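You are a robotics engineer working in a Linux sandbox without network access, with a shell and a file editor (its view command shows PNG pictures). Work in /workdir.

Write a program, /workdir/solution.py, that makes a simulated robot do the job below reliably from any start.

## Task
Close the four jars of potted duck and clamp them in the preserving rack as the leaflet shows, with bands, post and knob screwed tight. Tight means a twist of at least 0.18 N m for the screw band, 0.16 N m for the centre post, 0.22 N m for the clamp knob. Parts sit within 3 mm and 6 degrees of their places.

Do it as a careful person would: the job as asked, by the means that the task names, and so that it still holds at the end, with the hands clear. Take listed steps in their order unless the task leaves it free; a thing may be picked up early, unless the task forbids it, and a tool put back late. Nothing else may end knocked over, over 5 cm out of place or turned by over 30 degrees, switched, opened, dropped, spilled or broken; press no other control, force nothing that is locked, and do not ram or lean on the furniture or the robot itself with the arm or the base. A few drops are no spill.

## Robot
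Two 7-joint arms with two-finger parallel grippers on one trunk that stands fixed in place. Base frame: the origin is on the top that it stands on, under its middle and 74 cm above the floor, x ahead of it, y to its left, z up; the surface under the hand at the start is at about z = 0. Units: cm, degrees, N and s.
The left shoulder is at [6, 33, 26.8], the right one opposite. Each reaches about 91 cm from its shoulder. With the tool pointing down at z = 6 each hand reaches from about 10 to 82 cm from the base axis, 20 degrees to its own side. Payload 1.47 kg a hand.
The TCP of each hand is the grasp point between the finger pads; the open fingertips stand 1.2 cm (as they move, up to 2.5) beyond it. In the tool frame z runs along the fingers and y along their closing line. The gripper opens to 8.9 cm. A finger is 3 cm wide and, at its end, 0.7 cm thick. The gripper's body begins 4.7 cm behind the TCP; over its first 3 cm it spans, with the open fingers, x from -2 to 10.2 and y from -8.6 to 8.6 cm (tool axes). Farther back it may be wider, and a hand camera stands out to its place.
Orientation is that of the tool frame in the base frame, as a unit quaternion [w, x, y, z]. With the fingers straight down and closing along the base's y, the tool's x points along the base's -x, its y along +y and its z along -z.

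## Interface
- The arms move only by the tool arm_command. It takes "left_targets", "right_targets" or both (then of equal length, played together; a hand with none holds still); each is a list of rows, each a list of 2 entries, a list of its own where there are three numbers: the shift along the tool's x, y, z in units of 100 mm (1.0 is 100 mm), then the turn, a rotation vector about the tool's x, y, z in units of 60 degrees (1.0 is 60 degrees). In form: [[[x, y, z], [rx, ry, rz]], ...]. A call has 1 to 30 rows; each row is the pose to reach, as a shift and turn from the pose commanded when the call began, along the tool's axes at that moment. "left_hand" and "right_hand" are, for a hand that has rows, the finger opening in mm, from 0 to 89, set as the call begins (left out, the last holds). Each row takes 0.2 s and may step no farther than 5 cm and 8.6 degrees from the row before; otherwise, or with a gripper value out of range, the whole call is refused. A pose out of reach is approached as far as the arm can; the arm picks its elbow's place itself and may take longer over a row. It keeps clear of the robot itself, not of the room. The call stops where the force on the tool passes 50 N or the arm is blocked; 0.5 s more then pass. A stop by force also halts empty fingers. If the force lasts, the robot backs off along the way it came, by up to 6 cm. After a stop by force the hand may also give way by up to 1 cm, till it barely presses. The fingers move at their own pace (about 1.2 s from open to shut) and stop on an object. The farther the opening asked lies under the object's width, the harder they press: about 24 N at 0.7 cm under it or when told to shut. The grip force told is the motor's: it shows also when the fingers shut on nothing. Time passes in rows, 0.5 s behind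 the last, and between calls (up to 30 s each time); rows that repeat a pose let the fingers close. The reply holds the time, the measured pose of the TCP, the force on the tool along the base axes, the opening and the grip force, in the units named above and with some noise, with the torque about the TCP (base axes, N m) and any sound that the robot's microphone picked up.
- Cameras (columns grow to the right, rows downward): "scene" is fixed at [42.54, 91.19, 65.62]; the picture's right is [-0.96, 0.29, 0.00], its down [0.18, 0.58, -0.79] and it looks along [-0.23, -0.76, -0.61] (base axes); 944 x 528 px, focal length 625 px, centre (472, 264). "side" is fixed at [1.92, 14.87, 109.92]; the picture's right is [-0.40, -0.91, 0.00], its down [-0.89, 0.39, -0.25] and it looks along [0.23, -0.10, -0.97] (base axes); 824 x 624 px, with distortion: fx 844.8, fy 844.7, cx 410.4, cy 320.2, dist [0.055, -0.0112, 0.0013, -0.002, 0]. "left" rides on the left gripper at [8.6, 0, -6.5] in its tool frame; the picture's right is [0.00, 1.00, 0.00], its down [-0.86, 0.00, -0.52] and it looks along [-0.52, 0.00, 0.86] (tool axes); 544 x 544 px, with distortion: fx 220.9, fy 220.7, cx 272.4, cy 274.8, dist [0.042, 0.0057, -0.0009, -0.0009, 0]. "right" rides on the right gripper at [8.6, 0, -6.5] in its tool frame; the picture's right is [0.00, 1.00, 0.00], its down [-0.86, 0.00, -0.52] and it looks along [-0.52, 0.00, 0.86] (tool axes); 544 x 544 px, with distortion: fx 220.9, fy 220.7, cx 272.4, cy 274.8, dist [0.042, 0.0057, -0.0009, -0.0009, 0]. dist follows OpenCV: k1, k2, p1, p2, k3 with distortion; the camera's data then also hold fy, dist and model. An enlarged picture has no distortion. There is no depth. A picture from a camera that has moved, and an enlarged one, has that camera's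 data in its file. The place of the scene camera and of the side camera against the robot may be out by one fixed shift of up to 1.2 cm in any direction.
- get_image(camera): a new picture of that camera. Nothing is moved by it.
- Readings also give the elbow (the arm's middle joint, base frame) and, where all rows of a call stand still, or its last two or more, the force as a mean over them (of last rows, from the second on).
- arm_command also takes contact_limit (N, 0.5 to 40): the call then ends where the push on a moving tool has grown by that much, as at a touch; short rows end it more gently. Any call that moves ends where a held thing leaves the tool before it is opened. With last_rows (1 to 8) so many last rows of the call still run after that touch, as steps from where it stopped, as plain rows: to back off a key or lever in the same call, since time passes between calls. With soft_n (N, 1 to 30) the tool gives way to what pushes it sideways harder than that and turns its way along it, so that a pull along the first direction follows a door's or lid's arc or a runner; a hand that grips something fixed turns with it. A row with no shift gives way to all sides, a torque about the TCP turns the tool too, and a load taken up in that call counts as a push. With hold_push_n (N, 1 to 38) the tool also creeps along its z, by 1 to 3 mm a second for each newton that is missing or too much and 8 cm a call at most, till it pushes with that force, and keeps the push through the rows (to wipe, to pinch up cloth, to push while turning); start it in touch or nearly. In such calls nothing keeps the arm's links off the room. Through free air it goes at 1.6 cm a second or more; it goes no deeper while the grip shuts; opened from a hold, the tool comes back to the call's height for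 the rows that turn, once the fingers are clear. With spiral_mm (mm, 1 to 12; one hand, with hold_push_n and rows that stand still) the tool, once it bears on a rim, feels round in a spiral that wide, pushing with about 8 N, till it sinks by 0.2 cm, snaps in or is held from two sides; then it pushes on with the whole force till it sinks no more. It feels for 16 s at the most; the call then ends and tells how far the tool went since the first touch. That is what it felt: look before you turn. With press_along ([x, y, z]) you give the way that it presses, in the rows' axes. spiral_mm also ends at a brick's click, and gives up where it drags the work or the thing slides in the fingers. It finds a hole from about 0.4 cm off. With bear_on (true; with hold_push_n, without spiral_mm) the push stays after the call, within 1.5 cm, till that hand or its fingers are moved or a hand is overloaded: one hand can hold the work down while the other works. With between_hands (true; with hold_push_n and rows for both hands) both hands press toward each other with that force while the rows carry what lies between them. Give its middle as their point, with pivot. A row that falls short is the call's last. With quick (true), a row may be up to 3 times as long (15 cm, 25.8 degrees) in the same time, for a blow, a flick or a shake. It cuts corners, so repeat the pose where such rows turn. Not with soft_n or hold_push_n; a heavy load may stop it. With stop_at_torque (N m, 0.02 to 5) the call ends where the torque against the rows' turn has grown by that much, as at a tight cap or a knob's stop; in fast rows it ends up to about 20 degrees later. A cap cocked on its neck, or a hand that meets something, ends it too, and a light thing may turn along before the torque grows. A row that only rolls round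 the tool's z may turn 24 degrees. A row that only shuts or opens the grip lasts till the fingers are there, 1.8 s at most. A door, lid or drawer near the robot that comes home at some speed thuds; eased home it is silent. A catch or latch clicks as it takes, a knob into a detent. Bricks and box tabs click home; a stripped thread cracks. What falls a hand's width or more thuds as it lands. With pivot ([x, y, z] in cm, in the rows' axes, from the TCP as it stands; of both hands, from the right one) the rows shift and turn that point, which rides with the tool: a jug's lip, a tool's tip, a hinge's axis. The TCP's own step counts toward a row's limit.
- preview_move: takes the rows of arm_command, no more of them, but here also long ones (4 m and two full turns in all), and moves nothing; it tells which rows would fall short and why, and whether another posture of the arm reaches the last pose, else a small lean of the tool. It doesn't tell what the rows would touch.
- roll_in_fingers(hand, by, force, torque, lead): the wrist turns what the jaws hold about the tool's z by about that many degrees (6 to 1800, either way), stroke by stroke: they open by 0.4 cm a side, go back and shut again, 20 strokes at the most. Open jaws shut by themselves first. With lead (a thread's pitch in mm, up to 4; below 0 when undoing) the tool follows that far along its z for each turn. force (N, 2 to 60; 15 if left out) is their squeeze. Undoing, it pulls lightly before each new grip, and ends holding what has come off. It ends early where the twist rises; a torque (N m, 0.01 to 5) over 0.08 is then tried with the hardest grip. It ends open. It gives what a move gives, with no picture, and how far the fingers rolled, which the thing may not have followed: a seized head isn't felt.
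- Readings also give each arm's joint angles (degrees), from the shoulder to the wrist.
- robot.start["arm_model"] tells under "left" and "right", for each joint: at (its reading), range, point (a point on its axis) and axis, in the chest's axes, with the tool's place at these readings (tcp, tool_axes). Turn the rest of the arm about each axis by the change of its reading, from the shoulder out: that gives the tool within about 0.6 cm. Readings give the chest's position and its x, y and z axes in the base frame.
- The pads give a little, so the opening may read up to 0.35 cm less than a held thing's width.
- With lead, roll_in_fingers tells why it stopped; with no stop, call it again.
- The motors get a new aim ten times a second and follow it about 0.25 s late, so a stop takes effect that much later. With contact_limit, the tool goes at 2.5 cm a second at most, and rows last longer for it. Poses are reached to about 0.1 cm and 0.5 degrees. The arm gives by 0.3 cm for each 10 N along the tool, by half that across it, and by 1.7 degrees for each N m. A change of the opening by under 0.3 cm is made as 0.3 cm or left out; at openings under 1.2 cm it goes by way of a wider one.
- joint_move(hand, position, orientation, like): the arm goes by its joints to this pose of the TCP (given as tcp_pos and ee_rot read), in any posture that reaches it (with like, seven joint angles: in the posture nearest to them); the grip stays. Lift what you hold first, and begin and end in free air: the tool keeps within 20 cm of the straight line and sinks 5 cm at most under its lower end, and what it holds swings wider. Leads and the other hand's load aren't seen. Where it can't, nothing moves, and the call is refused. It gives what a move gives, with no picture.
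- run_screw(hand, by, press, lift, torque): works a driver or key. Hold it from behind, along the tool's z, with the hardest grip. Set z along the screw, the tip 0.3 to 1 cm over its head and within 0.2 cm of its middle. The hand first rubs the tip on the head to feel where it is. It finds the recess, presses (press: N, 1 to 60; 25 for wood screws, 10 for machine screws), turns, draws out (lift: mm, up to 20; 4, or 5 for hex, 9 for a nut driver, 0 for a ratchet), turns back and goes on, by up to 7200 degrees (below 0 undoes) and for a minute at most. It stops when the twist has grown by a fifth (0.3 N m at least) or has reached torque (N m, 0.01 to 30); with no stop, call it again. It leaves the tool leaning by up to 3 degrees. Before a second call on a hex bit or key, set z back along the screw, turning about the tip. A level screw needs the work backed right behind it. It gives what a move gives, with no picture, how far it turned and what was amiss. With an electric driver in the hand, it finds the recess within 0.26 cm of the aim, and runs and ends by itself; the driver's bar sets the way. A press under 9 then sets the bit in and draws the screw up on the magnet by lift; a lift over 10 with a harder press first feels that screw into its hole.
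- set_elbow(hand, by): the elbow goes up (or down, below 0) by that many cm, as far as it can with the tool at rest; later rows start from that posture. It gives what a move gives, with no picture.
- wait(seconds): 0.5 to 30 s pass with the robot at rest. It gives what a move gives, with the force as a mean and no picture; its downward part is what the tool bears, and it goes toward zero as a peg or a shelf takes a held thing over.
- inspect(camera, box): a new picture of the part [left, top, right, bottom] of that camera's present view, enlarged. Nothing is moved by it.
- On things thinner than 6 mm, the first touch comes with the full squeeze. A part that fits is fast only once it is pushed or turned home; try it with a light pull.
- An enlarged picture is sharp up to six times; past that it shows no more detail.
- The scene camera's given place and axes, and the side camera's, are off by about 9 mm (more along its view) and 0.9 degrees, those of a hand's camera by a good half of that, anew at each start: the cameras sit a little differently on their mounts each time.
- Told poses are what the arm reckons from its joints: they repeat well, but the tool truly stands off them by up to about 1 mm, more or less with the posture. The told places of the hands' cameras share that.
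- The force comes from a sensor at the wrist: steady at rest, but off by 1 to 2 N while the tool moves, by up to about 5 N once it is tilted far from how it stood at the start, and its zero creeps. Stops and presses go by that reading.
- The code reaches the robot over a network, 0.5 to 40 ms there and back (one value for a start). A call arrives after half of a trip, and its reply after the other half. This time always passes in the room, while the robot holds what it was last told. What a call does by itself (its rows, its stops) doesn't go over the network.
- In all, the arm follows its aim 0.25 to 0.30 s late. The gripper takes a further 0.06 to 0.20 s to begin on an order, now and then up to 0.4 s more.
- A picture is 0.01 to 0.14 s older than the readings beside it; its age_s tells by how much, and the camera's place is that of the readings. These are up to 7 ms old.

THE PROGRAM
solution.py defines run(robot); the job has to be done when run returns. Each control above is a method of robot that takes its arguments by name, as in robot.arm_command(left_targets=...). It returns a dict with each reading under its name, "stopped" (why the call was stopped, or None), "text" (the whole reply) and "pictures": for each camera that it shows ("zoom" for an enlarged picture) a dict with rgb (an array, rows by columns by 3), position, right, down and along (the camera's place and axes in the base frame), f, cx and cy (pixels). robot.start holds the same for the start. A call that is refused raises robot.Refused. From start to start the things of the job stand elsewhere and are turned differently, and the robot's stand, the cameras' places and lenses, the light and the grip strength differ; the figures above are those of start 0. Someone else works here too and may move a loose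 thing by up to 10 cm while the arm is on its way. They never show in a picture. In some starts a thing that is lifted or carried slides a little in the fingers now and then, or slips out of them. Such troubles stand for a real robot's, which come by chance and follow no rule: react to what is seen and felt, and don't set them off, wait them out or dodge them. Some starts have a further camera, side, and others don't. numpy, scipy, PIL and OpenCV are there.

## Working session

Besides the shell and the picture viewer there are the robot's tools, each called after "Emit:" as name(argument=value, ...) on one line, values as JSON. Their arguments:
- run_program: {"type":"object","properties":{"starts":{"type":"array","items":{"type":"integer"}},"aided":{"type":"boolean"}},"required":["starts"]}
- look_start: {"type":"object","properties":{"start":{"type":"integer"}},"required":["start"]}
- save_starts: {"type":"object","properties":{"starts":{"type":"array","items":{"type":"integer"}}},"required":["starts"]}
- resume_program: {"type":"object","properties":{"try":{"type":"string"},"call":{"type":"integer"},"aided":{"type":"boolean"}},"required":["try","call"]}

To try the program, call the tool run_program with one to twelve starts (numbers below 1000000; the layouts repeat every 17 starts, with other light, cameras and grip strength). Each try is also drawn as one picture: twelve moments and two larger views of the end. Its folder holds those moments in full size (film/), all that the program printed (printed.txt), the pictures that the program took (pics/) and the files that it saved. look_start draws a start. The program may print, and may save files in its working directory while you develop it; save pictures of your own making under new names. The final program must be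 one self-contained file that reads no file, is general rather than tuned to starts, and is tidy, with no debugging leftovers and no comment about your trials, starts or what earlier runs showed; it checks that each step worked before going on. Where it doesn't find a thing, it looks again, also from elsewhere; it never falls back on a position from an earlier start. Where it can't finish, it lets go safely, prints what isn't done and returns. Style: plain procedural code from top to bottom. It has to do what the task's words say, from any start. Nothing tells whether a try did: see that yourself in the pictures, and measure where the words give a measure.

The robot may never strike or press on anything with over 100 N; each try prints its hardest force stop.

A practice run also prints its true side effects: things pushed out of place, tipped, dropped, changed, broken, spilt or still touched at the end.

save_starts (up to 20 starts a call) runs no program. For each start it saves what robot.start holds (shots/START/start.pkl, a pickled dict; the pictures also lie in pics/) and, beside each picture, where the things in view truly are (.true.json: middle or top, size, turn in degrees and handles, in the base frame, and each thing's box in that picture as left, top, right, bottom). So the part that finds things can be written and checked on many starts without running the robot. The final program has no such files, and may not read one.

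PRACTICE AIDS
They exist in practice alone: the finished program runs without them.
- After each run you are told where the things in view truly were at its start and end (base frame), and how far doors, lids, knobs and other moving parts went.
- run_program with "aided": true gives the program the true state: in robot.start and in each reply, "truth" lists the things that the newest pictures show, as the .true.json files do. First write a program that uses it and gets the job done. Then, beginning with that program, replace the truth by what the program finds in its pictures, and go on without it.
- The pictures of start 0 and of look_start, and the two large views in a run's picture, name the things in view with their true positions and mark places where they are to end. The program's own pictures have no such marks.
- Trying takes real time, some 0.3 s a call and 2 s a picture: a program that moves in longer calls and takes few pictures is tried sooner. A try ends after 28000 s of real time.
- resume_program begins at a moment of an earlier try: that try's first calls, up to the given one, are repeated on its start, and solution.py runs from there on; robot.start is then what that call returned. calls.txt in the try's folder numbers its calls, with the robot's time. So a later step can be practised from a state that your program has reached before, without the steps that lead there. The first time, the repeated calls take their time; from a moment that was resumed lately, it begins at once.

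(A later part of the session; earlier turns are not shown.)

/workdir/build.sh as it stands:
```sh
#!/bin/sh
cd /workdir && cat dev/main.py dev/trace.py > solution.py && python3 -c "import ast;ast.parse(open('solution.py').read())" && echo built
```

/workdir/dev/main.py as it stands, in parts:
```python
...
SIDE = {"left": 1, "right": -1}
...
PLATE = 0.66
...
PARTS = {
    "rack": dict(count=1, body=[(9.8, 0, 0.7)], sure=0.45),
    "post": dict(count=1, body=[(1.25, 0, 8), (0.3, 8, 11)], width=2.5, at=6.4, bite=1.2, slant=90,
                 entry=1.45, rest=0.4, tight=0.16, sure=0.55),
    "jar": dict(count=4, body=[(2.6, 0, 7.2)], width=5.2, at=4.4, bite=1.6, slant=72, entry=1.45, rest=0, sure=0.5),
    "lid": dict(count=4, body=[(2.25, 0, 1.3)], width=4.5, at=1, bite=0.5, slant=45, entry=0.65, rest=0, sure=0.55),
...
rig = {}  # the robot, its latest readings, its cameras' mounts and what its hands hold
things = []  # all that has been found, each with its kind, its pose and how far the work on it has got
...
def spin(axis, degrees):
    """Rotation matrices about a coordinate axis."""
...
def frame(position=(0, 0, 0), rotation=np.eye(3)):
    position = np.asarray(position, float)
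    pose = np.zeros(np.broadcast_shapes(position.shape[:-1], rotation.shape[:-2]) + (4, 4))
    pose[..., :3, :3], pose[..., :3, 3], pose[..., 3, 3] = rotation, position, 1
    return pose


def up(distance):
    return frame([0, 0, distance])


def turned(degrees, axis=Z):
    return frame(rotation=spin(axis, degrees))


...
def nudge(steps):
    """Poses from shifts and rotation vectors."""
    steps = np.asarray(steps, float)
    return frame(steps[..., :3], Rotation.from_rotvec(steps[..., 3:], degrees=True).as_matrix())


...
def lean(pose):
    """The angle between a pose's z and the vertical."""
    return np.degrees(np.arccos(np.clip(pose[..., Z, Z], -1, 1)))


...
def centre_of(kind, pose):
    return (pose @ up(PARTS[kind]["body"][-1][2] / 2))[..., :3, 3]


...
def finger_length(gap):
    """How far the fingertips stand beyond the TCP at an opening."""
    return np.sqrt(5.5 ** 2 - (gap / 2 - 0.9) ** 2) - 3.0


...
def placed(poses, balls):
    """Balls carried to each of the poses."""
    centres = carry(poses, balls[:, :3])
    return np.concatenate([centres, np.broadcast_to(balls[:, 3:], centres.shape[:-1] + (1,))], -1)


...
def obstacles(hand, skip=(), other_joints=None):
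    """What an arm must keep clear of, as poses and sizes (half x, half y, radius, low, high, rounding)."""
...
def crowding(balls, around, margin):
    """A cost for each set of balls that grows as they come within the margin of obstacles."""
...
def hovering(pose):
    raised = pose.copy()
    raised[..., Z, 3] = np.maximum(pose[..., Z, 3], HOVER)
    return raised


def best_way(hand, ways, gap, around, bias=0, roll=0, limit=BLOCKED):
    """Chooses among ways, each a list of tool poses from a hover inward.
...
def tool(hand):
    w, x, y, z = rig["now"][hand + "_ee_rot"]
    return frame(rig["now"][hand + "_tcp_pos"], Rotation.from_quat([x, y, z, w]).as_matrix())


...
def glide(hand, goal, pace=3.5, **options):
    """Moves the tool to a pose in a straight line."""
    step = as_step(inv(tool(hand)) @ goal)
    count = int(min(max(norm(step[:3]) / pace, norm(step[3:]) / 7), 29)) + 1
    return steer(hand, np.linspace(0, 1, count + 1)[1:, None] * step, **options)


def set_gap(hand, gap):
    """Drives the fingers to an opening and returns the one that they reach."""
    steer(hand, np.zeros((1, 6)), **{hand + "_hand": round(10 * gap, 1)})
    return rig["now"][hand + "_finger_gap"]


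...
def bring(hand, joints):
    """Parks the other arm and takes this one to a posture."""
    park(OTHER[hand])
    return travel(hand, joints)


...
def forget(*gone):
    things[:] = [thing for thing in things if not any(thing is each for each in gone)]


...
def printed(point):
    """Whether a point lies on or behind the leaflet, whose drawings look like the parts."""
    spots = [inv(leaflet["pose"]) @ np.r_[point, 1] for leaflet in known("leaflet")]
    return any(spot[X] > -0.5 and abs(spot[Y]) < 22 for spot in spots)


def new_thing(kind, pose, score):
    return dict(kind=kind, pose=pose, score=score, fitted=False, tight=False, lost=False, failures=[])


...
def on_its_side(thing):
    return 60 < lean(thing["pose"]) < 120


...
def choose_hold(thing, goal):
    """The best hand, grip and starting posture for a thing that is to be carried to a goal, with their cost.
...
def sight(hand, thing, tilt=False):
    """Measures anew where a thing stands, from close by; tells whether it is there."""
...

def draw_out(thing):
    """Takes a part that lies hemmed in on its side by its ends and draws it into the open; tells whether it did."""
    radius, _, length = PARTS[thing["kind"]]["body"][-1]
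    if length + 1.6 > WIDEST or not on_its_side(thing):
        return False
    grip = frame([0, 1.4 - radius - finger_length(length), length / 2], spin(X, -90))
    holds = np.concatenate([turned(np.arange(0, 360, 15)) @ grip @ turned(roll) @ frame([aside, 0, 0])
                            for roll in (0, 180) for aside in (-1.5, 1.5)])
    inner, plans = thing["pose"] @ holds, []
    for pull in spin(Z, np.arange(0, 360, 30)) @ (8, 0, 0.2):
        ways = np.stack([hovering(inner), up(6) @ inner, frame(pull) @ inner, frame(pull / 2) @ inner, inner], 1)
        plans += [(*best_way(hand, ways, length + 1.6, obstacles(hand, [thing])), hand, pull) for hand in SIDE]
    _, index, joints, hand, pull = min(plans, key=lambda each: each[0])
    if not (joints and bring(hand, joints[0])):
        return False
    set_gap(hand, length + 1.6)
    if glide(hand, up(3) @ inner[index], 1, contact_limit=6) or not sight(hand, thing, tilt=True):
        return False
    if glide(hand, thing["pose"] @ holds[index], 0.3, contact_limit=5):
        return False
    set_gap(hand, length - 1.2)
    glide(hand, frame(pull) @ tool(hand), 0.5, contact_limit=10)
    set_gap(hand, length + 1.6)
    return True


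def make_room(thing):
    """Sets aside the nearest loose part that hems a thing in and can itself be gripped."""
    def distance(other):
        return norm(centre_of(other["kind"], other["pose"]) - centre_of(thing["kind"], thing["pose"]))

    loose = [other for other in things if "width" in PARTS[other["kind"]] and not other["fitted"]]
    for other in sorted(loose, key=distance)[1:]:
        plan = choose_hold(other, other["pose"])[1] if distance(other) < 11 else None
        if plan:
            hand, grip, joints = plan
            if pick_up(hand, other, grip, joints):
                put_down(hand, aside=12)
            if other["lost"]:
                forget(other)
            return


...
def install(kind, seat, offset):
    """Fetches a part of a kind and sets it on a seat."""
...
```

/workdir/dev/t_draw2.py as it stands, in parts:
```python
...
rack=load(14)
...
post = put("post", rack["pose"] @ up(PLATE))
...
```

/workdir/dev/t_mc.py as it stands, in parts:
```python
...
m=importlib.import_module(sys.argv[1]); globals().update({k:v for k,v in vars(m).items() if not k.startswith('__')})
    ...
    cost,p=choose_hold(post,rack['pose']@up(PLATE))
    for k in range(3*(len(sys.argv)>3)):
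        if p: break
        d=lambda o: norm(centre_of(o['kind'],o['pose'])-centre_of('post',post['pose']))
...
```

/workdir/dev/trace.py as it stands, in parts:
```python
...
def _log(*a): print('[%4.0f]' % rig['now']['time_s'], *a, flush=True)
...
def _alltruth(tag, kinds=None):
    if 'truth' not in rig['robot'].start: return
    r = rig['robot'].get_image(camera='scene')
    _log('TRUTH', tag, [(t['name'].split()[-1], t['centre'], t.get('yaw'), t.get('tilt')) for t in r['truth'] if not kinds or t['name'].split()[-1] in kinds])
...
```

```bash
cd /workdir && python - <<'E'
s=open('dev/main.py').read()
a=s.index('def draw_out(thing):'); b=s.index('def make_room(thing):')
new='''def dragging_grips(kind):
    """The width and the tool poses at which a lying part is dragged: the post by its stud, others by their ends."""
    radius, _, length = PARTS[kind]["body"][-1]
    if kind == "post":
        width, at, bite, rolls, asides = 2 * radius, length - 1, 0.8, (90, 270), (0,)
    else:
        width, at, bite, rolls, asides = length, length / 2, 1.4, (0, 180), (-1.5, 1.5)
    grip = turned(np.arange(0, 360, 15)) @ frame([0, bite - radius - finger_length(width), at], spin(X, -90))
    return width, np.concatenate([grip @ turned(roll) @ frame([aside, 0, 0]) for roll in rolls for aside in asides])


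def draw_out(thing):
    """Draws a part that lies hemmed in on its side into the open; tells whether it did."""
    if not on_its_side(thing):
        return False
    width, holds = dragging_grips(thing["kind"])
    spine = np.linspace((0, 0, 0, 0.4), (0, 0, PARTS[thing["kind"]]["body"][-1][2], 0.4), 5)
    inner, plans = thing["pose"] @ holds, []
    for hand in SIDE:
        around = obstacles(hand, [thing])
        for pull in spin(Z, np.arange(0, 360, 30)) @ (8, 0, 0.2):
            ways = np.stack([hovering(inner), up(6) @ inner, frame(pull) @ inner, frame(pull / 2) @ inner, inner], 1)
            brushing = crowding(placed(frame([pull / 2, pull]) @ thing["pose"], spine)[None], around, 2)
            plans.append((*best_way(hand, ways, width + 1.6, around, brushing), hand, pull))
    _, index, joints, hand, pull = min(plans, key=lambda each: each[0])
    if not (joints and bring(hand, joints[0])):
        return False
    set_gap(hand, width + 1.6)
    if glide(hand, up(3) @ inner[index], 1, contact_limit=6) or not sight(hand, thing, tilt=True):
        return False
    if glide(hand, thing["pose"] @ holds[index], 0.3, contact_limit=5):
        return False
    set_gap(hand, max(width - 1.2, 0))
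    glide(hand, frame(pull) @ tool(hand), 0.5, contact_limit=10)
    set_gap(hand, width + 1.6)
    return True


'''
open('dev/main.py','w').write(s[:a]+new+s[b:])
s=open('dev/t_mc.py').read()
s=s.replace("""    for k in range(3*(len(sys.argv)>3)):
""","""    if p is None and len(sys.argv)>3:
        def br(hand,joints):
            import inspect; L=inspect.currentframe().f_back.f_locals
            print(n,'draw',hand,L['pull'],L['inner'][L['index']][:3,3],'lean %.0f'%(180-lean(L['inner'][L['index']])),'cost %.1f'%min(p[0] for p in L['plans']),end=' ')
            post['pose']=frame(L['pull']*(1,1,0))@post['pose']; return False
        m.bring=br; t0=time.time(); draw_out(post); print('%.1fs'%(time.time()-t0),end=' '); cost,p=choose_hold(post,rack['pose']@up(PLATE)); print('then',cost)
    for k in range(3*(len(sys.argv)>3)):
""")
open('dev/t_mc.py','w').write(s)
E
export OMP_NUM_THREADS=1; python dev/t_mc.py main 150 6,28,55,78,82,85,103,115,130,132,133,139 > /tmp/a.txt & python dev/t_draw2.py > /tmp/b.txt; wait; cat /tmp/a.txt; cut -c1-150 /tmp/b.txt
```

```text
0.8s then inf
6 aside jar 5.9 12.712042232428088
28 draw right [-8.   0.   0.2] [26.8 25.1  3.4] lean 15 cost 5.2 1.1s then 31.331667859291315
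0.7s then inf
55 aside jar 10.7 43.360033060891595
78 draw left [-6.9 -4.   0.2] [19.1 25.6  3.1] lean 30 cost 13.2 0.9s then 36.13102187668298
82 draw left [0.  8.  0.2] [42.2 40.9  3.5] lean 4 cost 5.6 1.2s then 13.429230725928734
85 draw right [-6.9  4.   0.2] [26.2 15.   3.3] lean 15 cost 6.4 1.1s then 25.62656729701982
103 draw right [8.  0.  0.2] [40.1 18.2  3.3] lean 15 cost 7.8 0.7s then 16.15338683051705
115 draw left [-6.9  4.   0.2] [29.3  3.6  3.4] lean 15 cost 6.9 1.0s then 15.736770315581683
130 draw right [4.  6.9 0.2] [28.1 29.1  3.2] lean 0 cost 8.7 1.3s then 14.655947907797367
132 draw left [6.9 4.  0.2] [37.2 34.4  3.2] lean 30 cost 8.6 0.8s then 21.055259625647793
133 draw right [-8.   0.   0.2] [23.  14.   3.3] lean 15 cost 6.9 1.7s then 25.16462328460186
139 draw left [0.  8.  0.2] [51.6 27.9  3.4] lean 15 cost 5.7 0.8s then 14.277937644441412
main no plan 0 of 150
left [-0.  -8.   0.2] [15.2 25.3  3.2] lean 45 [  90.  -52.  -53.  149.  -11.  107. -136.] 7.0403687744444845
False 1.6181137561798096
knob -80 0 left [ 4.  -6.9  0.2] [ 7.9 22.2  3.7] lean 30 [ 20. -70.  44. 154.  20. 112. -46.] 7.432837518848487
knob -80 25 left [-0.  -8.   0.2] [ 9.2 22.3  3. ] lean 45 [ 124.  -55.  -53.  150.  -11.  109. -134.] 9.262241412071711
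knob -45 0 left [-0.  -8.   0.2] [13.8 25.2  3.7] lean 30 [-15. -70.  44. 154.  20. 112. -46.] 7.432837518848487
knob -45 25 left [-0.  -8.   0.2] [14.8 26.1  3. ] lean 45 [  89.  -55.  -53.  150.  -11.  109. -134.] 9.739158588678524
knob 0 0 left [6.9 4.  0.2] [17.  33.   3.7] lean 30 [ 61. -71. -44. 154. -20. 112.  47.] 7.436319221639012
knob 0 25 left [6.9 4.  0.2] [17.1 34.3  3. ] lean 45 [  44.  -55.  -53.  150.  -11.  109. -134.] 9.262241412071695
knob 45 0 left [8.  0.  0.2] [13.6 40.6  4.1] lean 75 [-137.   39.   94.  140.   -8.  119. -145.] 7.094875404359636
knob 45 25 left [8.  0.  0.2] [12.9 41.8  3. ] lean 45 [  -1.  -55.  -53.  150.  -11.  109. -134.] 9.262241412071718
band -80 0 left [ 6.9 -4.   0.2] [ 8.1 20.9  4.1] lean 45 [109. -32. -26. 148.  -5. 106.  12.] 4.986245290946922
band -80 25 left [ 4.  -6.9  0.2] [ 9.6 21.5  4.1] lean 45 [ 77. -31. -14. 149.   2. 105.  12.] 2.4002646366223788
band -45 0 left [-0.  -8.   0.2] [14.7 24.3  4.1] lean 45 [ 74. -32. -26. 148.  -5. 106.  12.] 3.085496979956055
band -45 25 left [-0.  -8.   0.2] [15.5 25.7  4.1] lean 45 [  88.  -51.  -53.  149.  -11.  107. -138.] 5.4063033117744235
band 0 0 left [4.  6.9 0.2] [18.2 33.   4.1] lean 45 [ 29. -32. -26. 148.  -5. 106.  12.] 3.2366924908773327
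band 0 25 left [6.9 4.  0.2] [17.9 34.5  4.1] lean 45 [ -3. -31. -14. 149.   2. 105.  12.] 2.4002646366223757
band 45 0 left [8.  0.  0.2] [14.7 41.7  4.1] lean 45 [-16. -32. -26. 148.  -5. 106.  12.] 3.085496979956049
band 45 25 left [8.  0.  0.2] [13.3 42.5  4.1] lean 45 [-48. -31. -14. 149.   2. 105.  12.] 2.400264636622389
jar -80 0 left [ 4.  -6.9  0.2] [ 7.7 23.4  5.8] lean 45 [ 84. -34.  -4. 152.  -1. 107.   2.] 1.2764253811223418
jar -80 25 left [-0.  -8.   0.2] [ 9.3 21.8  3.7] lean 45 [ 83. -32. -19. 150.   1. 105.  16.] 3.891536790678265
jar -45 0 left [-0.  -8.   0.2] [12.9 26.1  5.8] lean 45 [ 49. -34.  -4. 152.  -1. 107.   2.] 1.1980695863307431
jar -45 25 left [-0.  -8.   0.2] [15.1 25.8  3.7] lean 45 [  89.  -53.  -53.  149.  -11.  108. -136.] 6.649459412644533
jar 0 0 left [4.  6.9 0.2] [15.8 33.   5.8] lean 45 [  4. -34.  -4. 152.  -1. 107.   2.] 1.1980695863307427
jar 0 25 left [4.  6.9 0.2] [17.6 34.3  3.7] lean 45 [  3. -32. -19. 150.   1. 105.  16.] 3.8915367906782747
jar 45 0 left [8.  0.  0.2] [12.9 39.9  5.8] lean 45 [-41. -34.  -4. 152.  -1. 107.   2.] 1.198069586330748
jar 45 25 left [6.9 4.  0.2] [13.2 42.1  3.7] lean 45 [-42. -32. -19. 150.   1. 105.  16.] 3.8915367906782694
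```

```bash
cd /workdir && grep -E "MOUNT|thing " runs/046_start183/printed.txt | head -20 | cut -c1-150; python - <<'E'
import re
t=open('runs/046_start183/printed.txt').read()
M={h:eval(v) for h,v in re.findall(r'MOUNT (\w+) True (\[.*\])',t)}
open('dev/h183b.py','w').write('''

def assemble():
    M = %r
    rig["mount"] = {h: nudge(M[h]) for h in SIDE}
    rack = new_thing("rack", frame([34.2, 13.5, 0], spin(Z, -6)), 1)
    things.extend([rack, new_thing("leaflet", frame([51.2, 13.5, 0]), 1), new_thing("cross", frame([43.8, -11, 0.9]), 1)])
    for k, ps in dict(jar=[(21, 42.7, .5), (24.5, 31.6, .9), (35.9, 37.8, .9), (34.1, 52.9, .6)], lid=[(23.3, -13.2, 1), (2.8, -9.8, 0), (26.2, -29.4, 1)], band=[(21.2, -6, .5), (47.6, -22.6, .9), (36.1, -24.4, .9)]).items():
        things.extend(new_thing(k, frame(p), 1) for p in ps)
    P = np.array([[-0.095, 0.267, -0.959, 42.072], [-0.019, -0.964, -0.266, 3.698], [-0.995, -0.007, 0.096, 0.567], [0.0, 0.0, 0.0, 1.0]])
    P[:3, :3] = Rotation.from_matrix(P[:3, :3]).as_matrix()
    post = new_thing("post", P, 0.69); things.append(post)
    if DRAG:
        draw_out(post); _alltruth("dragged", ("post", "rack")); forget(post)
    install("post", rack, up(PLATE))
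_choose = choose_hold
def choose_hold(thing, goal):
    r = _choose(thing, goal); _log('CHOOSE', thing['kind'], centre_of(thing['kind'], thing['pose']), 'lean %%.0f' %% lean(thing['pose']), 'score %%.2f' %% thing['score'], r[0], r[1] and r[1][1][:3, 3]); return r
_begin = begin
def begin(robot):
    for h in SIDE:
        robot.start.setdefault("pictures", {})[h] = robot.get_image(camera=h)["pictures"][h]
    _begin(robot)
'''%M)
E
(cat dev/main.py dev/trace.py dev/h183b.py; echo "DRAG = False") > solution.py && python -c "import ast;ast.parse(open('solution.py').read())" && echo ok
```

```text
[ 280] MOUNT left True [0.183, 0.1717, 0.7851, -0.1268, -0.3871, -0.3219]
[ 315] MOUNT right True [0.5488, 0.2733, 0.4788, -0.359, 0.3093, -0.1759]
[ 394]    thing rack  [34.21 13.49  0.35] lean 0 score 0.79
[ 394]    thing leaflet  [53.56 13.48 -0.59] lean 0 score 0.71
[ 394]    thing cross  [ 43.79 -11.02   1.62] lean 0 score 0.98
[ 394]    thing knob  [ 44.78 -29.99   1.43] lean 1 score 0.82
[ 394]    thing band  [ 36.07 -24.38   1.82] lean 1 score 0.92
[ 394]    thing band  [ 47.56 -22.54   1.92] lean 0 score 0.94
[ 394]    thing band  [21.09 -6.    1.46] lean 14 score 0.91
[ 394]    thing band  [ 33.23 -33.61   1.78] lean 17 score 0.92
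[ 394]    thing jar  [35.89 37.85  4.64] lean 0 score 0.87
[ 394]    thing jar  [24.49 31.69  4.54] lean 0 score 0.82
[ 394]    thing jar  [21.03 42.72  4.31] lean 16 score 0.83
[ 394]    thing jar  [34.14 52.98  4.35] lean 20 score 0.80
[ 394]    thing lid  [ 26.12 -29.42   1.35] lean 1 score 0.91
[ 394]    thing lid  [ 23.22 -13.27   1.23] lean 0 score 0.90
[ 394]    thing lid  [ 12.92 -23.73   0.68] lean 0 score 0.91
[ 394]    thing lid  [ 2.89 -9.58  0.71] lean 0 score 0.86
[ 394]    thing post  [53.81  1.64  6.44] lean 26 score 0.58
[ 938] REFUSED joint_move {'hand': 'left', 'position': [34.0, 11.5, 22.0], 'orientation': [-0.482639096968973, 0.5167870707625802, 0.4636431384221073,
ok
```

Emit:
resume_program(try="043_start183", call=170, aided=true)

```text
start 183: the program ran to its end; ended at 365 s after 59 calls; force stops 0; side effects: none; picture: runs/047_start183/film.png
truly, at the start (base frame, cm): preserving rack middle [34.2, 13.5, 1.0], turned -96.0 degrees; potted duck jar middle [21.0, 42.7, 4.1], turned -40.0 degrees; glass lid middle [23.3, -13.2, 1.6], turned -6.0 degrees; potted duck jar middle [24.5, 31.6, 4.5], turned -141.0 degrees; glass lid middle [2.8, -9.8, 0.7], turned 72.0 degrees; potted duck jar middle [35.9, 37.8, 4.5], turned 77.0 degrees; glass lid middle [12.9, -23.9, 0.7], turned 13.0 degrees; potted duck jar middle [34.1, 52.9, 4.2], turned -81.0 degrees; glass lid middle [26.2, -29.4, 1.6], turned -90.0 degrees; hold-down cross middle [43.8, -11.0, 1.8], turned -90.0 degrees; screw band middle [33.2, -6.0, 2.0], turned 90.0 degrees; screw band middle [47.6, -22.6, 2.0], turned -118.0 degrees; screw band middle [36.1, -24.4, 2.0], turned 106.0 degrees; screw band middle [33.3, -33.8, 1.8], turned 160.0 degrees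; centre post middle [39.8, 48.0, 6.4], turned 90.0 degrees; clamp knob middle [44.7, -29.6, 2.0], turned -16.0 degrees
truly, at the end (base frame, cm): preserving rack middle [34.2, 13.5, 1.0], turned -96.0 degrees; potted duck jar middle [21.0, 42.7, 4.1], turned -40.0 degrees; glass lid middle [23.3, -13.2, 1.6], turned -6.0 degrees; potted duck jar middle [24.5, 31.6, 4.5], turned -141.0 degrees; glass lid middle [2.8, -9.8, 0.7], turned 72.0 degrees; potted duck jar middle [35.9, 37.8, 4.5], turned 77.0 degrees; glass lid middle [12.9, -23.9, 0.7], turned 13.0 degrees; potted duck jar middle [34.1, 52.9, 4.2], turned -81.0 degrees; glass lid middle [26.2, -29.4, 1.6], turned -90.0 degrees; hold-down cross middle [43.8, -11.0, 1.8], turned -90.0 degrees; screw band middle [21.2, -6.0, 1.6], turned -1.0 degrees; screw band middle [47.6, -22.6, 2.0], turned -118.0 degrees; screw band middle [36.1, -24.4, 2.0], turned 106.0 degrees; screw band middle [33.3, -33.8, 1.8], turned 160.0 degrees; centre post middle [34.2, 13.5, 6.6], turned 112.0 degrees; clamp knob middle [44.7, -29.6, 2.0], turned -16.0 degrees
----------------------------------------------------------------------------------------------------------------------------------------------------------------------------------------------------------------------------------------------------------------------------------------------------------------------------------------------------------------------------------------------------------------------------------------------------------------------------------------------------------------------------------------------------------------------------------------------------------------------------------------------------------------------------------------------------------------------------------------------------------------------------------------------------------------------------------------------------------------------------------------------------------------------------------------------------------------------------------------------------------------------------------------------------------------------------------------------------------------------------------------------------------------------------------------------------------------------------------------------------------------------------------------------------------------------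-----------------------------------------------------------------------------------------------------------------------------------------------------------------------------------------------------------------------------------------------------------------------------------------------------------------------------------------------------------------------------------------------------------------------------------------------------------------------------------------------------------------------------------------------------------------------------------------------------------------------------------------------------------------------------------------------------------------------------------------------------------------------------------------------------------------------------------------------------------------------------------------------------------------------------------------------------------------------------------------------------------------------------------------------------------------------------------------------------------------------------------------------------------------------------------------------------------------------------------------------------------------------------
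```

```bash
cd /workdir && grep -vE "thing |^---" runs/047_start183/printed.txt | cut -c1-230 | head -60; (cat dev/main.py dev/trace.py dev/h183b.py; echo "DRAG = True") > solution.py
```

```text
[ 252] >> install post
[ 252] CHOOSE post [36.8   2.23  1.1 ] lean 84 score 0.69 23.88502333155871 [-1.84  0.49  7.5 ]
[ 252] >> pick_up left post [42.07  3.7   0.57] lean 84.5 pitch 60
[ 258] joint l  [32.67, -1.17, 22.0] q [83, 0, -17, 120, -28, 72, 88] gap 6.27 F [0.3, -0.4, 0.6] Tz 0.0  DIFF 19  
[ 260] arm_c l {'left_hand': 41.0} [32.67, -1.17, 21.99] q [83, 0, -17, 120, -28, 72, 88] gap 4.08 F [0.5, -0.3, 0.4] Tz 0.01   
[ 260]   fit#1 post [42.07  3.62  0.62] lean 84.5 score 0.63 delta [-0.05  0.07  0.03  0.    0.   -0.  ] TRUE off [ 0.01 -0.06  0.15] tilt 85 yaw -61.0
[ 266] arm_c l {'contact_limit': 6} [32.68, -1.28, 9.56] q [80, 12, -16, 128, -30, 54, 94] gap 4.08 F [0.8, -0.6, 0.5] Tz 0.04   
[ 266]   fit#2 post [42.06  3.55  0.74] lean 84.8 score 0.64 delta [-0.12  0.06  0.03 -0.01  0.36  0.  ] TRUE off [0.01 0.01 0.07] tilt 85 yaw -61.0
[ 266]   fit#3 post [42.06  3.55  0.74] lean 84.8 score 0.64 delta [ 0.65  0.07  0.06  0.02 -5.24 -0.  ] TRUE off [0.02 0.01 0.06] tilt 85 yaw -61.0
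[ 267] arm_c l {'contact_limit': 6} [32.58, -1.35, 9.66] q [80, 12, -16, 127, -30, 55, 95] gap 4.08 F [0.1, -0.8, 0.1] Tz 0.03   
[ 272] arm_c l {'contact_limit': 5} [35.16, 1.07, 3.39] q [76, 19, -18, 131, -34, 42, 97] gap 4.08 F [-0.9, -0.5, 3.2] Tz -0.01   
[ 274] arm_c l {'left_hand': 17.0} [35.23, 1.14, 3.29] q [76, 20, -18, 131, -34, 42, 97] gap 2.48 F [0.6, -0.6, 0.7] Tz 0.01   
[ 276] arm_c l  [35.16, 1.13, 5.28] q [76, 16, -18, 131, -33, 45, 96] gap 2.48 F [0.2, 0.0, -0.9] Tz -0.02   
[ 278] arm_c l  [35.21, 1.1, 22.05] q [76, -2, -15, 122, -30, 70, 85] gap 2.48 F [0.4, -0.4, -0.7] Tz 0.01   
[ 278]   fit#4 post [41.99  3.55 19.49] lean 85.9 score 0.67 delta [ 0.07 -0.03  0.12 -0.18  1.11  0.  ] TRUE off [0.   0.01 0.12] tilt 87 yaw -66.0
[ 278] << pick_up True
[ 278] >> set_on left
[ 281] joint l  [35.93, 12.27, 21.97] q [35, 33, 0, 84, -1, 125, -1] gap 2.48 F [0.7, -0.4, -0.9] Tz -0.04   
[ 281]   fit#5 post [34.28 13.49 14.66] lean 0.3 score 0.67 delta [-0.08 -0.02  0.03 -0.15  0.33  0.  ] TRUE off [ 0.14  0.01 -0.06] tilt 1 yaw -38.0
[ 281]   fit#6 rack [34.1  13.46  0.  ] lean 0.0 score 0.19 delta [-0.09 -0.05  0.   -0.    0.   -0.09] TRUE off [0.1  0.04 0.65] tilt 0 yaw -96.0
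[ 281] << set_on False
[ 281] TRUTH set_on [('rack', [34.2, 13.5, 1.0], -96.0, 0), ('jar', [21.0, 42.7, 4.1], -40.0, 16), ('lid', [23.3, -13.2, 1.6], -6.0, 0), ('jar', [24.5, 31.6, 4.5], -141.0, 0), ('lid', [2.8, -9.8, 0.7], 72.0, 0), ('jar', [35.9, 37.
[ 281] >> put_down left
[ 285] joint l  [40.61, 2.08, 22.02] q [60, 15, 8, 114, -56, 89, -46] gap 2.48 F [0.7, -0.4, -0.5] Tz 0.02   
[ 290] arm_c l {'contact_limit': 5} [40.58, 2.04, 9.76] q [59, 29, 8, 115, -59, 81, -33] gap 2.48 F [0.8, -0.5, -0.8] Tz 0.04   
[ 296] arm_c l {'contact_limit': 4} [40.55, 2.07, 7.38] q [59, 32, 7, 115, -60, 80, -31] gap 2.48 F [0.5, 0.1, 1.1] Tz 0.0  STOP stopped in row 28 (left hand): the force on the tool changed by as much as was asked; the commanded p
[ 297] arm_c l {'left_hand': 37.0} [40.55, 2.07, 7.38] q [59, 32, 7, 115, -60, 80, -31] gap 3.76 F [0.6, -0.4, 0.6] Tz 0.02   
[ 300] arm_c l  [35.98, -2.52, 10.88] q [64, 31, 11, 108, -55, 88, -33] gap 3.76 F [0.5, 0.0, 0.4] Tz -0.03   
[ 300] << put_down 
[ 300] >> find_rack_again 
[ 301] arm_c l  [36.09, -2.45, 21.99] q [64, 20, 12, 106, -53, 96, -43] gap 3.76 F [0.6, -0.3, 0.4] Tz 0.0   
[ 304] joint l  [22.96, 16.02, 44.04] q [43, -49, 6, 123, -5, 96, 46] gap 3.76 F [0.5, -0.1, 0.2] Tz 0.0   
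[ 304] >> look_around left ['rack']
[ 304]   fit#7 rack [34.24 13.53 -0.02] lean 0.4 score 0.80 delta [ 0.01 -0.02  0.05  0.12 -0.    0.03] TRUE off [-0.03 -0.04  0.67] tilt 0 yaw -96.0
[ 304]   fit#8 rack [34.24 13.53 -0.02] lean 0.3 score 0.80 delta [ 0.02 -0.03  0.04 -0.07 -0.28  0.04] TRUE off [-0.03 -0.03  0.67] tilt 0 yaw -96.0
[ 304] << look_around 
[ 304] << find_rack_again 
[ 304] CHOOSE post [42.03  3.52  5.58] lean 0 score 0.69 0.158331014235787 [ 0.   -0.    7.69]
[ 304] >> pick_up right post [42.06  3.5   0.08] lean 0.3 pitch 0
[ 312] joint l  [25.44, 45.04, 43.0] q [-10, -49, -10, 122, -8, 101, 11] gap 3.76 F [0.9, -0.3, 0.3] Tz 0.0   
[ 314] joint l  [28.03, 73.9, 35.99] q [-49, -2, -12, 98, 0, 84, 1] gap 3.76 F [1.1, 0.0, 0.6] Tz 0.0   
[ 317] joint r  [35.07, -35.23, 32.0] q [-13, -38, 6, 135, 4, 82, 52] gap 8.88 F [-0.3, 0.0, -0.1] Tz 0.0   
[ 319] joint r  [42.01, 3.62, 21.99] q [43, 9, 3, 108, -1, 64, 106] gap 8.88 F [-0.2, 0.2, 0.2] Tz -0.01   
[ 320] arm_c r {'right_hand': 41.0} [42.02, 3.59, 22.0] q [43, 9, 3, 108, -1, 64, 106] gap 4.08 F [-0.1, 0.2, 0.1] Tz -0.01   
[ 320]   fit#9 post [41.96  3.43 -0.02] lean 0.3 score 0.75 delta [-0.11  0.05 -0.1   0.    0.    0.  ] TRUE off [0.06 0.05 0.02] tilt 0 yaw -138.0
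[ 324] arm_c r {'contact_limit': 6} [41.9, 3.44, 14.99] q [42, 13, 3, 115, -1, 52, 106] gap 4.08 F [-0.4, 0.1, 0.2] Tz -0.01   
[ 324]   fit#10 post [41.95  3.5   0.01] lean 0.2 score 0.76 delta [ 0.05  0.04  0.04  0.38 -0.21 -0.  ] TRUE off [ 0.05  0.01 -0.01] tilt 0 yaw -138.0
[ 324]   fit#11 post [41.95  3.5   0.02] lean 0.2 score 0.75 delta [ 0.05  0.    0.04  0.09 -0.16  0.  ] TRUE off [ 0.05  0.02 -0.02] tilt 0 yaw -138.0
[ 325] arm_c r {'contact_limit': 6} [41.91, 3.42, 14.97] q [42, 13, 3, 115, -1, 52, 106] gap 4.08 F [-0.5, 0.3, -0.2] Tz -0.01   
[ 331] arm_c r {'contact_limit': 5} [41.99, 3.5, 7.73] q [42, 20, 3, 118, -1, 42, 107] gap 4.08 F [-0.8, 0.3, 0.0] Tz -0.01   
[ 333] arm_c r {'right_hand': 17.0} [41.99, 3.5, 7.73] q [42, 20, 3, 118, -1, 42, 107] gap 2.43 F [-0.5, 0.2, 0.0] Tz -0.01   
[ 334] arm_c r  [41.95, 3.49, 9.74] q [42, 18, 3, 117, -1, 45, 106] gap 2.43 F [-0.3, 0.4, -1.4] Tz -0.01   
[ 336] arm_c r  [41.89, 3.46, 22.04] q [42, 9, 4, 108, 0, 64, 106] gap 2.43 F [-0.2, 0.3, -1.6] Tz -0.02   
[ 336]   fit#12 post [41.83  3.41 14.33] lean 0.4 score 0.75 delta [-0.02  0.04 -0.02  0.12  0.11 -0.  ] TRUE off [ 0.04 -0.03 -0.03] tilt 0 yaw -137.0
[ 336] << pick_up True
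[ 336] >> set_on right
[ 342] joint r  [34.3, 13.42, 22.02] q [54, 14, 6, 100, -2, 66, -129] gap 2.43 F [-0.4, -0.1, -1.3] Tz -0.01   
[ 342]   fit#13 post [34.32 13.41 14.23] lean 0.1 score 0.74 delta [ 0.02 -0.02 -0.08  0.17  0.24  0.  ] TRUE off [-0.04 -0.    0.07] tilt 0 yaw 112.0
[ 342]   fit#14 rack [34.17 13.48 -0.  ] lean 0.0 score 0.84 delta [-0.06 -0.06 -0.    0.   -0.    0.03] TRUE off [0.03 0.02 0.65] tilt 0 yaw -96.0
[ 348] arm_c r {'contact_limit': 6} [34.11, 13.56, 11.34] q [53, 22, 6, 109, -3, 50, -128] gap 2.43 F [-0.2, -0.1, -1.0] Tz -0.01   
```

Emit:
resume_program(try="043_start183", call=170, aided=true)

```text
start 183: the program ran to its end; ended at 807 s after 256 calls; force stops 0; side effects: none; picture: runs/048_start183/film.png
truly, at the start (base frame, cm): preserving rack middle [34.2, 13.5, 1.0], turned -96.0 degrees; potted duck jar middle [21.0, 42.7, 4.1], turned -40.0 degrees; glass lid middle [23.3, -13.2, 1.6], turned -6.0 degrees; potted duck jar middle [24.5, 31.6, 4.5], turned -141.0 degrees; glass lid middle [2.8, -9.8, 0.7], turned 72.0 degrees; potted duck jar middle [35.9, 37.8, 4.5], turned 77.0 degrees; glass lid middle [12.9, -23.9, 0.7], turned 13.0 degrees; potted duck jar middle [34.1, 52.9, 4.2], turned -81.0 degrees; glass lid middle [26.2, -29.4, 1.6], turned -90.0 degrees; hold-down cross middle [43.8, -11.0, 1.8], turned -90.0 degrees; screw band middle [33.2, -6.0, 2.0], turned 90.0 degrees; screw band middle [47.6, -22.6, 2.0], turned -118.0 degrees; screw band middle [36.1, -24.4, 2.0], turned 106.0 degrees; screw band middle [33.3, -33.8, 1.8], turned 160.0 degrees; centre post middle [39.8, 48.0, 6.4], turned 90.0 degrees; clamp knob middle [44.7, -29.6, 2.0], turned -16.0 degrees
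truly, at the end (base frame, cm): preserving rack middle [34.2, 13.5, 1.0], turned -96.0 degrees; potted duck jar middle [21.0, 42.7, 4.1], turned -40.0 degrees; glass lid middle [22.4, -18.6, 1.6], turned 0.0 degrees; potted duck jar middle [24.5, 31.6, 4.5], turned -141.0 degrees; glass lid middle [2.8, -9.8, 0.7], turned 72.0 degrees; potted duck jar middle [35.9, 37.8, 4.5], turned 77.0 degrees; glass lid middle [12.9, -23.9, 0.7], turned 13.0 degrees; potted duck jar middle [34.1, 52.9, 4.2], turned -81.0 degrees; glass lid middle [27.0, -34.3, 1.6], turned -84.0 degrees; hold-down cross middle [42.5, -14.1, 1.8], turned -84.0 degrees; screw band middle [19.0, -10.0, 1.6], turned -32.0 degrees; screw band middle [47.6, -25.2, 2.0], turned -112.0 degrees; screw band middle [36.3, -28.3, 2.0], turned 112.0 degrees; screw band middle [34.5, -38.0, 1.8], turned 166.0 degrees; centre post middle [32.7, -4.7, 1.2], turned -61.0 degrees; clamp knob middle [45.5, -32.5, 2.0], turned -9.0 degrees
----------------------------------------------------------------------------------------------------------------------------------------------------------------------------------------------------------------------------------------------------------------------------------------------------------------------------------------------------------------------------------------------------------------------------------------------------------------------------------------------------------------------------------------------------------------------------------------------------------------------------------------------------------------------------------------------------------------------------------------------------------------------------------------------------------------------------------------------------------------------------------------------------------------------------------------------------------------------------------------------------------------------------------------------------------------------------------------------------------------------------------------------------------------------------------------------------------------------------------------------------------------------------------------------------------------------------------------------------------------------------------------------------------------------------------------------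-----------------------------------------------------------------------------------------------------------------------------------------------------------------------------------------------------------------------------------------------------------------------------------------------------------------------------------------------------------------------------------------------------------------------------------------------------------------------------------------------------------------------------------------------------------------------------------------------------------------------------------------------------------------------------------------------------------------------------------------------------------------------------------------------------------------------------------------------------------------------------------------------------------------------------------------------------------------------------------------------------------------------------------------------------------------------------------------------------------------------------------------------------
```

```bash
cd /workdir && cp dev/main_043.py solution.py; grep -vE "thing |^---" runs/048_start183/printed.txt | cut -c1-250 | head -16; echo ...; grep -E "FINDS|CHOOSE|>>|<<|Stopped|Not done" runs/048_start183/printed.txt | cut -c1-200 | head -60
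```

```text
[ 252] >> draw_out post [42.07  3.7   0.57] lean 84.5
[ 256] joint l  [32.67, 1.12, 21.98] q [39, -8, 8, 126, 7, 64, 60] gap 6.27 F [0.6, -0.4, 0.5] Tz 0.0   
[ 257] arm_c l {'left_hand': 22.0} [32.65, 1.11, 22.02] q [39, -8, 8, 126, 6, 65, 60] gap 2.16 F [0.2, -0.4, 0.4] Tz 0.0   
[ 264] arm_c l {'contact_limit': 6} [32.72, 1.05, 6.48] q [39, 8, 10, 137, 6, 38, 59] gap 2.16 F [0.3, -0.2, 0.5] Tz -0.01   
[ 264]   fit#1 post [41.98  3.47  0.81] lean 85.6 score 0.68 delta [-0.23  0.19  0.17  0.18  1.09 -0.  ] TRUE off [0.11 0.08 0.06] tilt 85 yaw -61.0
[ 264]   fit#2 post [41.98  3.47  0.81] lean 85.6 score 0.68 delta [ 0.53  0.19  0.19  0.22 -4.44  0.  ] TRUE off [0.11 0.08 0.06] tilt 85 yaw -61.0
[ 267] arm_c l {'contact_limit': 5} [32.52, 0.85, 3.55] q [44, 12, 5, 138, 5, 32, 60] gap 2.16 F [0.4, -0.1, 0.3] Tz 0.0   
[ 268] arm_c l {'left_hand': 0} [32.52, 0.86, 3.54] q [44, 12, 5, 138, 5, 32, 60] gap 0.51 F [0.5, -0.1, 0.7] Tz 0.0   
[ 272] arm_c l {'contact_limit': 10} [28.45, -6.08, 3.74] q [51, 17, 8, 131, 4, 34, 71] gap 0.51 F [0.4, 1.5, 0.7] Tz 0.03   
[ 274] arm_c l {'left_hand': 22.0} [28.53, -6.13, 3.72] q [51, 17, 8, 131, 3, 34, 71] gap 2.21 F [0.7, -0.1, 0.2] Tz -0.01   
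[ 274] << draw_out True
[ 274] TRUTH dragged [('rack', [34.2, 13.5, 1.0], -96.0, 0), ('post', [32.7, -4.7, 1.3], -57.0, 86)]
[ 274] >> install post
[ 274] >> search left post
[ 276] arm_c l  [28.45, -6.06, 22.05] q [49, -2, 9, 120, 5, 64, 72] gap 2.21 F [0.6, -0.2, 0.6] Tz -0.01   
[ 277] arm_c l  [28.47, -6.06, 28.99] q [49, -4, 9, 111, 5, 75, 72] gap 2.21 F [0.5, -0.2, 0.4] Tz -0.01   
...
[ 252] >> draw_out post [42.07  3.7   0.57] lean 84.5
[ 274] << draw_out True
[ 274] >> install post
[ 274] >> search left post
[ 277] FINDS left post ['[32.63 -4.65  0.99] lean 86 0.62 TRUE off [ 0.07 -0.05  0.31] tilt 86 yaw -57.0']
[ 289] FINDS left post ['[32.63 -4.6   1.26] lean 85 0.70 TRUE off [ 0.07 -0.1   0.04] tilt 86 yaw -57.0']
[ 310] FINDS left post []
[ 332] FINDS right post ['[19.92 -8.82  6.95] lean 16 0.61 TRUE off [12.78  4.12 -5.65] tilt 86 yaw -57.0', '[32.79 -4.64  1.04] lean 89 0.69 TRUE off [-0.09 -0.06  0.26] tilt 86 yaw -57.0', '[ 14.46 
[ 352] FINDS right post ['[32.72 -4.63  1.27] lean 85 0.73 TRUE off [-0.02 -0.07  0.03] tilt 86 yaw -57.0', '[ 20.11 -10.85   7.4 ] lean 20 0.50 TRUE off [12.59  6.15 -6.1 ] tilt 86 yaw -57.0']
[ 352] << search 
[ 352] CHOOSE post [32.72 -4.63  1.27] lean 85 score 0.73 13.248282290757453 [-1.34 -0.    7.74]
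[ 352] >> pick_up left post [37.98 -3.09  0.8 ] lean 85.1 pitch 45
[ 393] << pick_up False
[ 393] CHOOSE post [32.65 -4.7   1.14] lean 86 score 0.73 17.29186997758788 [-1.74  0.    6.97]
[ 393] >> pick_up right post [37.92 -3.19  0.77] lean 86.2 pitch 72
[ 424] << pick_up False
[ 424] CHOOSE post [32.76 -4.69  1.19] lean 86 score 0.73 19.084492564966915 [-1.61  0.    7.33]
[ 424] >> pick_up left post [38.04 -3.21  0.81] lean 86.0 pitch 60
[ 454] << pick_up False
[ 454] CHOOSE post [32.77 -4.71  1.21] lean 86 score 0.73 21.884439615058103 [-1.34 -0.    7.74]
[ 454] >> pick_up right post [38.07 -3.29  0.84] lean 86.1 pitch 45
[ 485] << pick_up False
[ 485] CHOOSE post [32.77 -4.71  1.18] lean 86 score 0.73 24.386781596297258 [-1.61  0.    7.33]
[ 485] >> pick_up left post [38.07 -3.28  0.77] lean 85.7 pitch 60
[ 515] << pick_up False
[ 515] CHOOSE post [32.71 -4.73  1.24] lean 84 score 0.73 27.41281461457002 [-1.74  0.    6.97]
[ 515] >> pick_up right post [37.99 -3.31  0.69] lean 84.3 pitch 72
[ 546] << pick_up False
[ 546] CHOOSE post [32.73 -4.73  1.24] lean 86 score 0.73 29.367813619773795 [-1.74  0.    6.97]
[ 546] >> pick_up left post [38.02 -3.31  0.84] lean 85.7 pitch 72
[ 577] << pick_up False
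[ 577] CHOOSE post [32.73 -4.71  1.23] lean 86 score 0.73 32.78864876910368 [-1.34 -0.    7.74]
[ 577] >> pick_up right post [38.03 -3.3   0.83] lean 85.9 pitch 45
[ 608] << pick_up False
[ 608] CHOOSE post [32.72 -4.69  1.27] lean 86 score 0.73 34.55740478519709 [-1.34 -0.    7.74]
[ 608] >> pick_up left post [38.01 -3.26  0.84] lean 85.6 pitch 45
[ 639] << pick_up False
[ 639] CHOOSE post [32.69 -4.72  1.16] lean 86 score 0.73 39.21974825440057 [-1.74  0.    6.97]
[ 639] >> pick_up right post [38.   -3.31  0.78] lean 86.1 pitch 72
[ 670] << pick_up False
[ 670] CHOOSE post [32.73 -4.72  1.23] lean 86 score 0.73 40.259651953786125 [-1.61  0.    7.33]
[ 670] >> pick_up left post [38.02 -3.29  0.84] lean 85.9 pitch 60
[ 701] << pick_up False
[ 701] CHOOSE post [32.74 -4.7   1.19] lean 86 score 0.73 43.41188271875277 [-1.79  0.    6.4 ]
[ 701] >> pick_up right post [38.04 -3.27  0.8 ] lean 85.9 pitch 90
[ 732] << pick_up False
[ 732] CHOOSE post [32.64 -4.76  1.11] lean 85 score 0.73 45.5196824361285 [-1.61  0.    7.33]
[ 732] >> pick_up left post [37.93 -3.33  0.61] lean 84.9 pitch 60
[ 765] << pick_up False
[ 765] CHOOSE post [32.68 -4.72  1.3 ] lean 84 score 0.73 46.1112685994093 [-0.84 -0.    7.86]
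[ 765] >> pick_up right post [37.96 -3.3   0.68] lean 83.6 pitch 30
[ 801] << pick_up False
Stopped: the post could not be put in its place.
Not done: 1 x post not in place.
Not done: 4 x jar not in place.
Not done: 4 x lid not in place.
Not done: 4 x band not in place.
Not done: 1 x cross not in place.
Not done: 1 x knob not in place.
```

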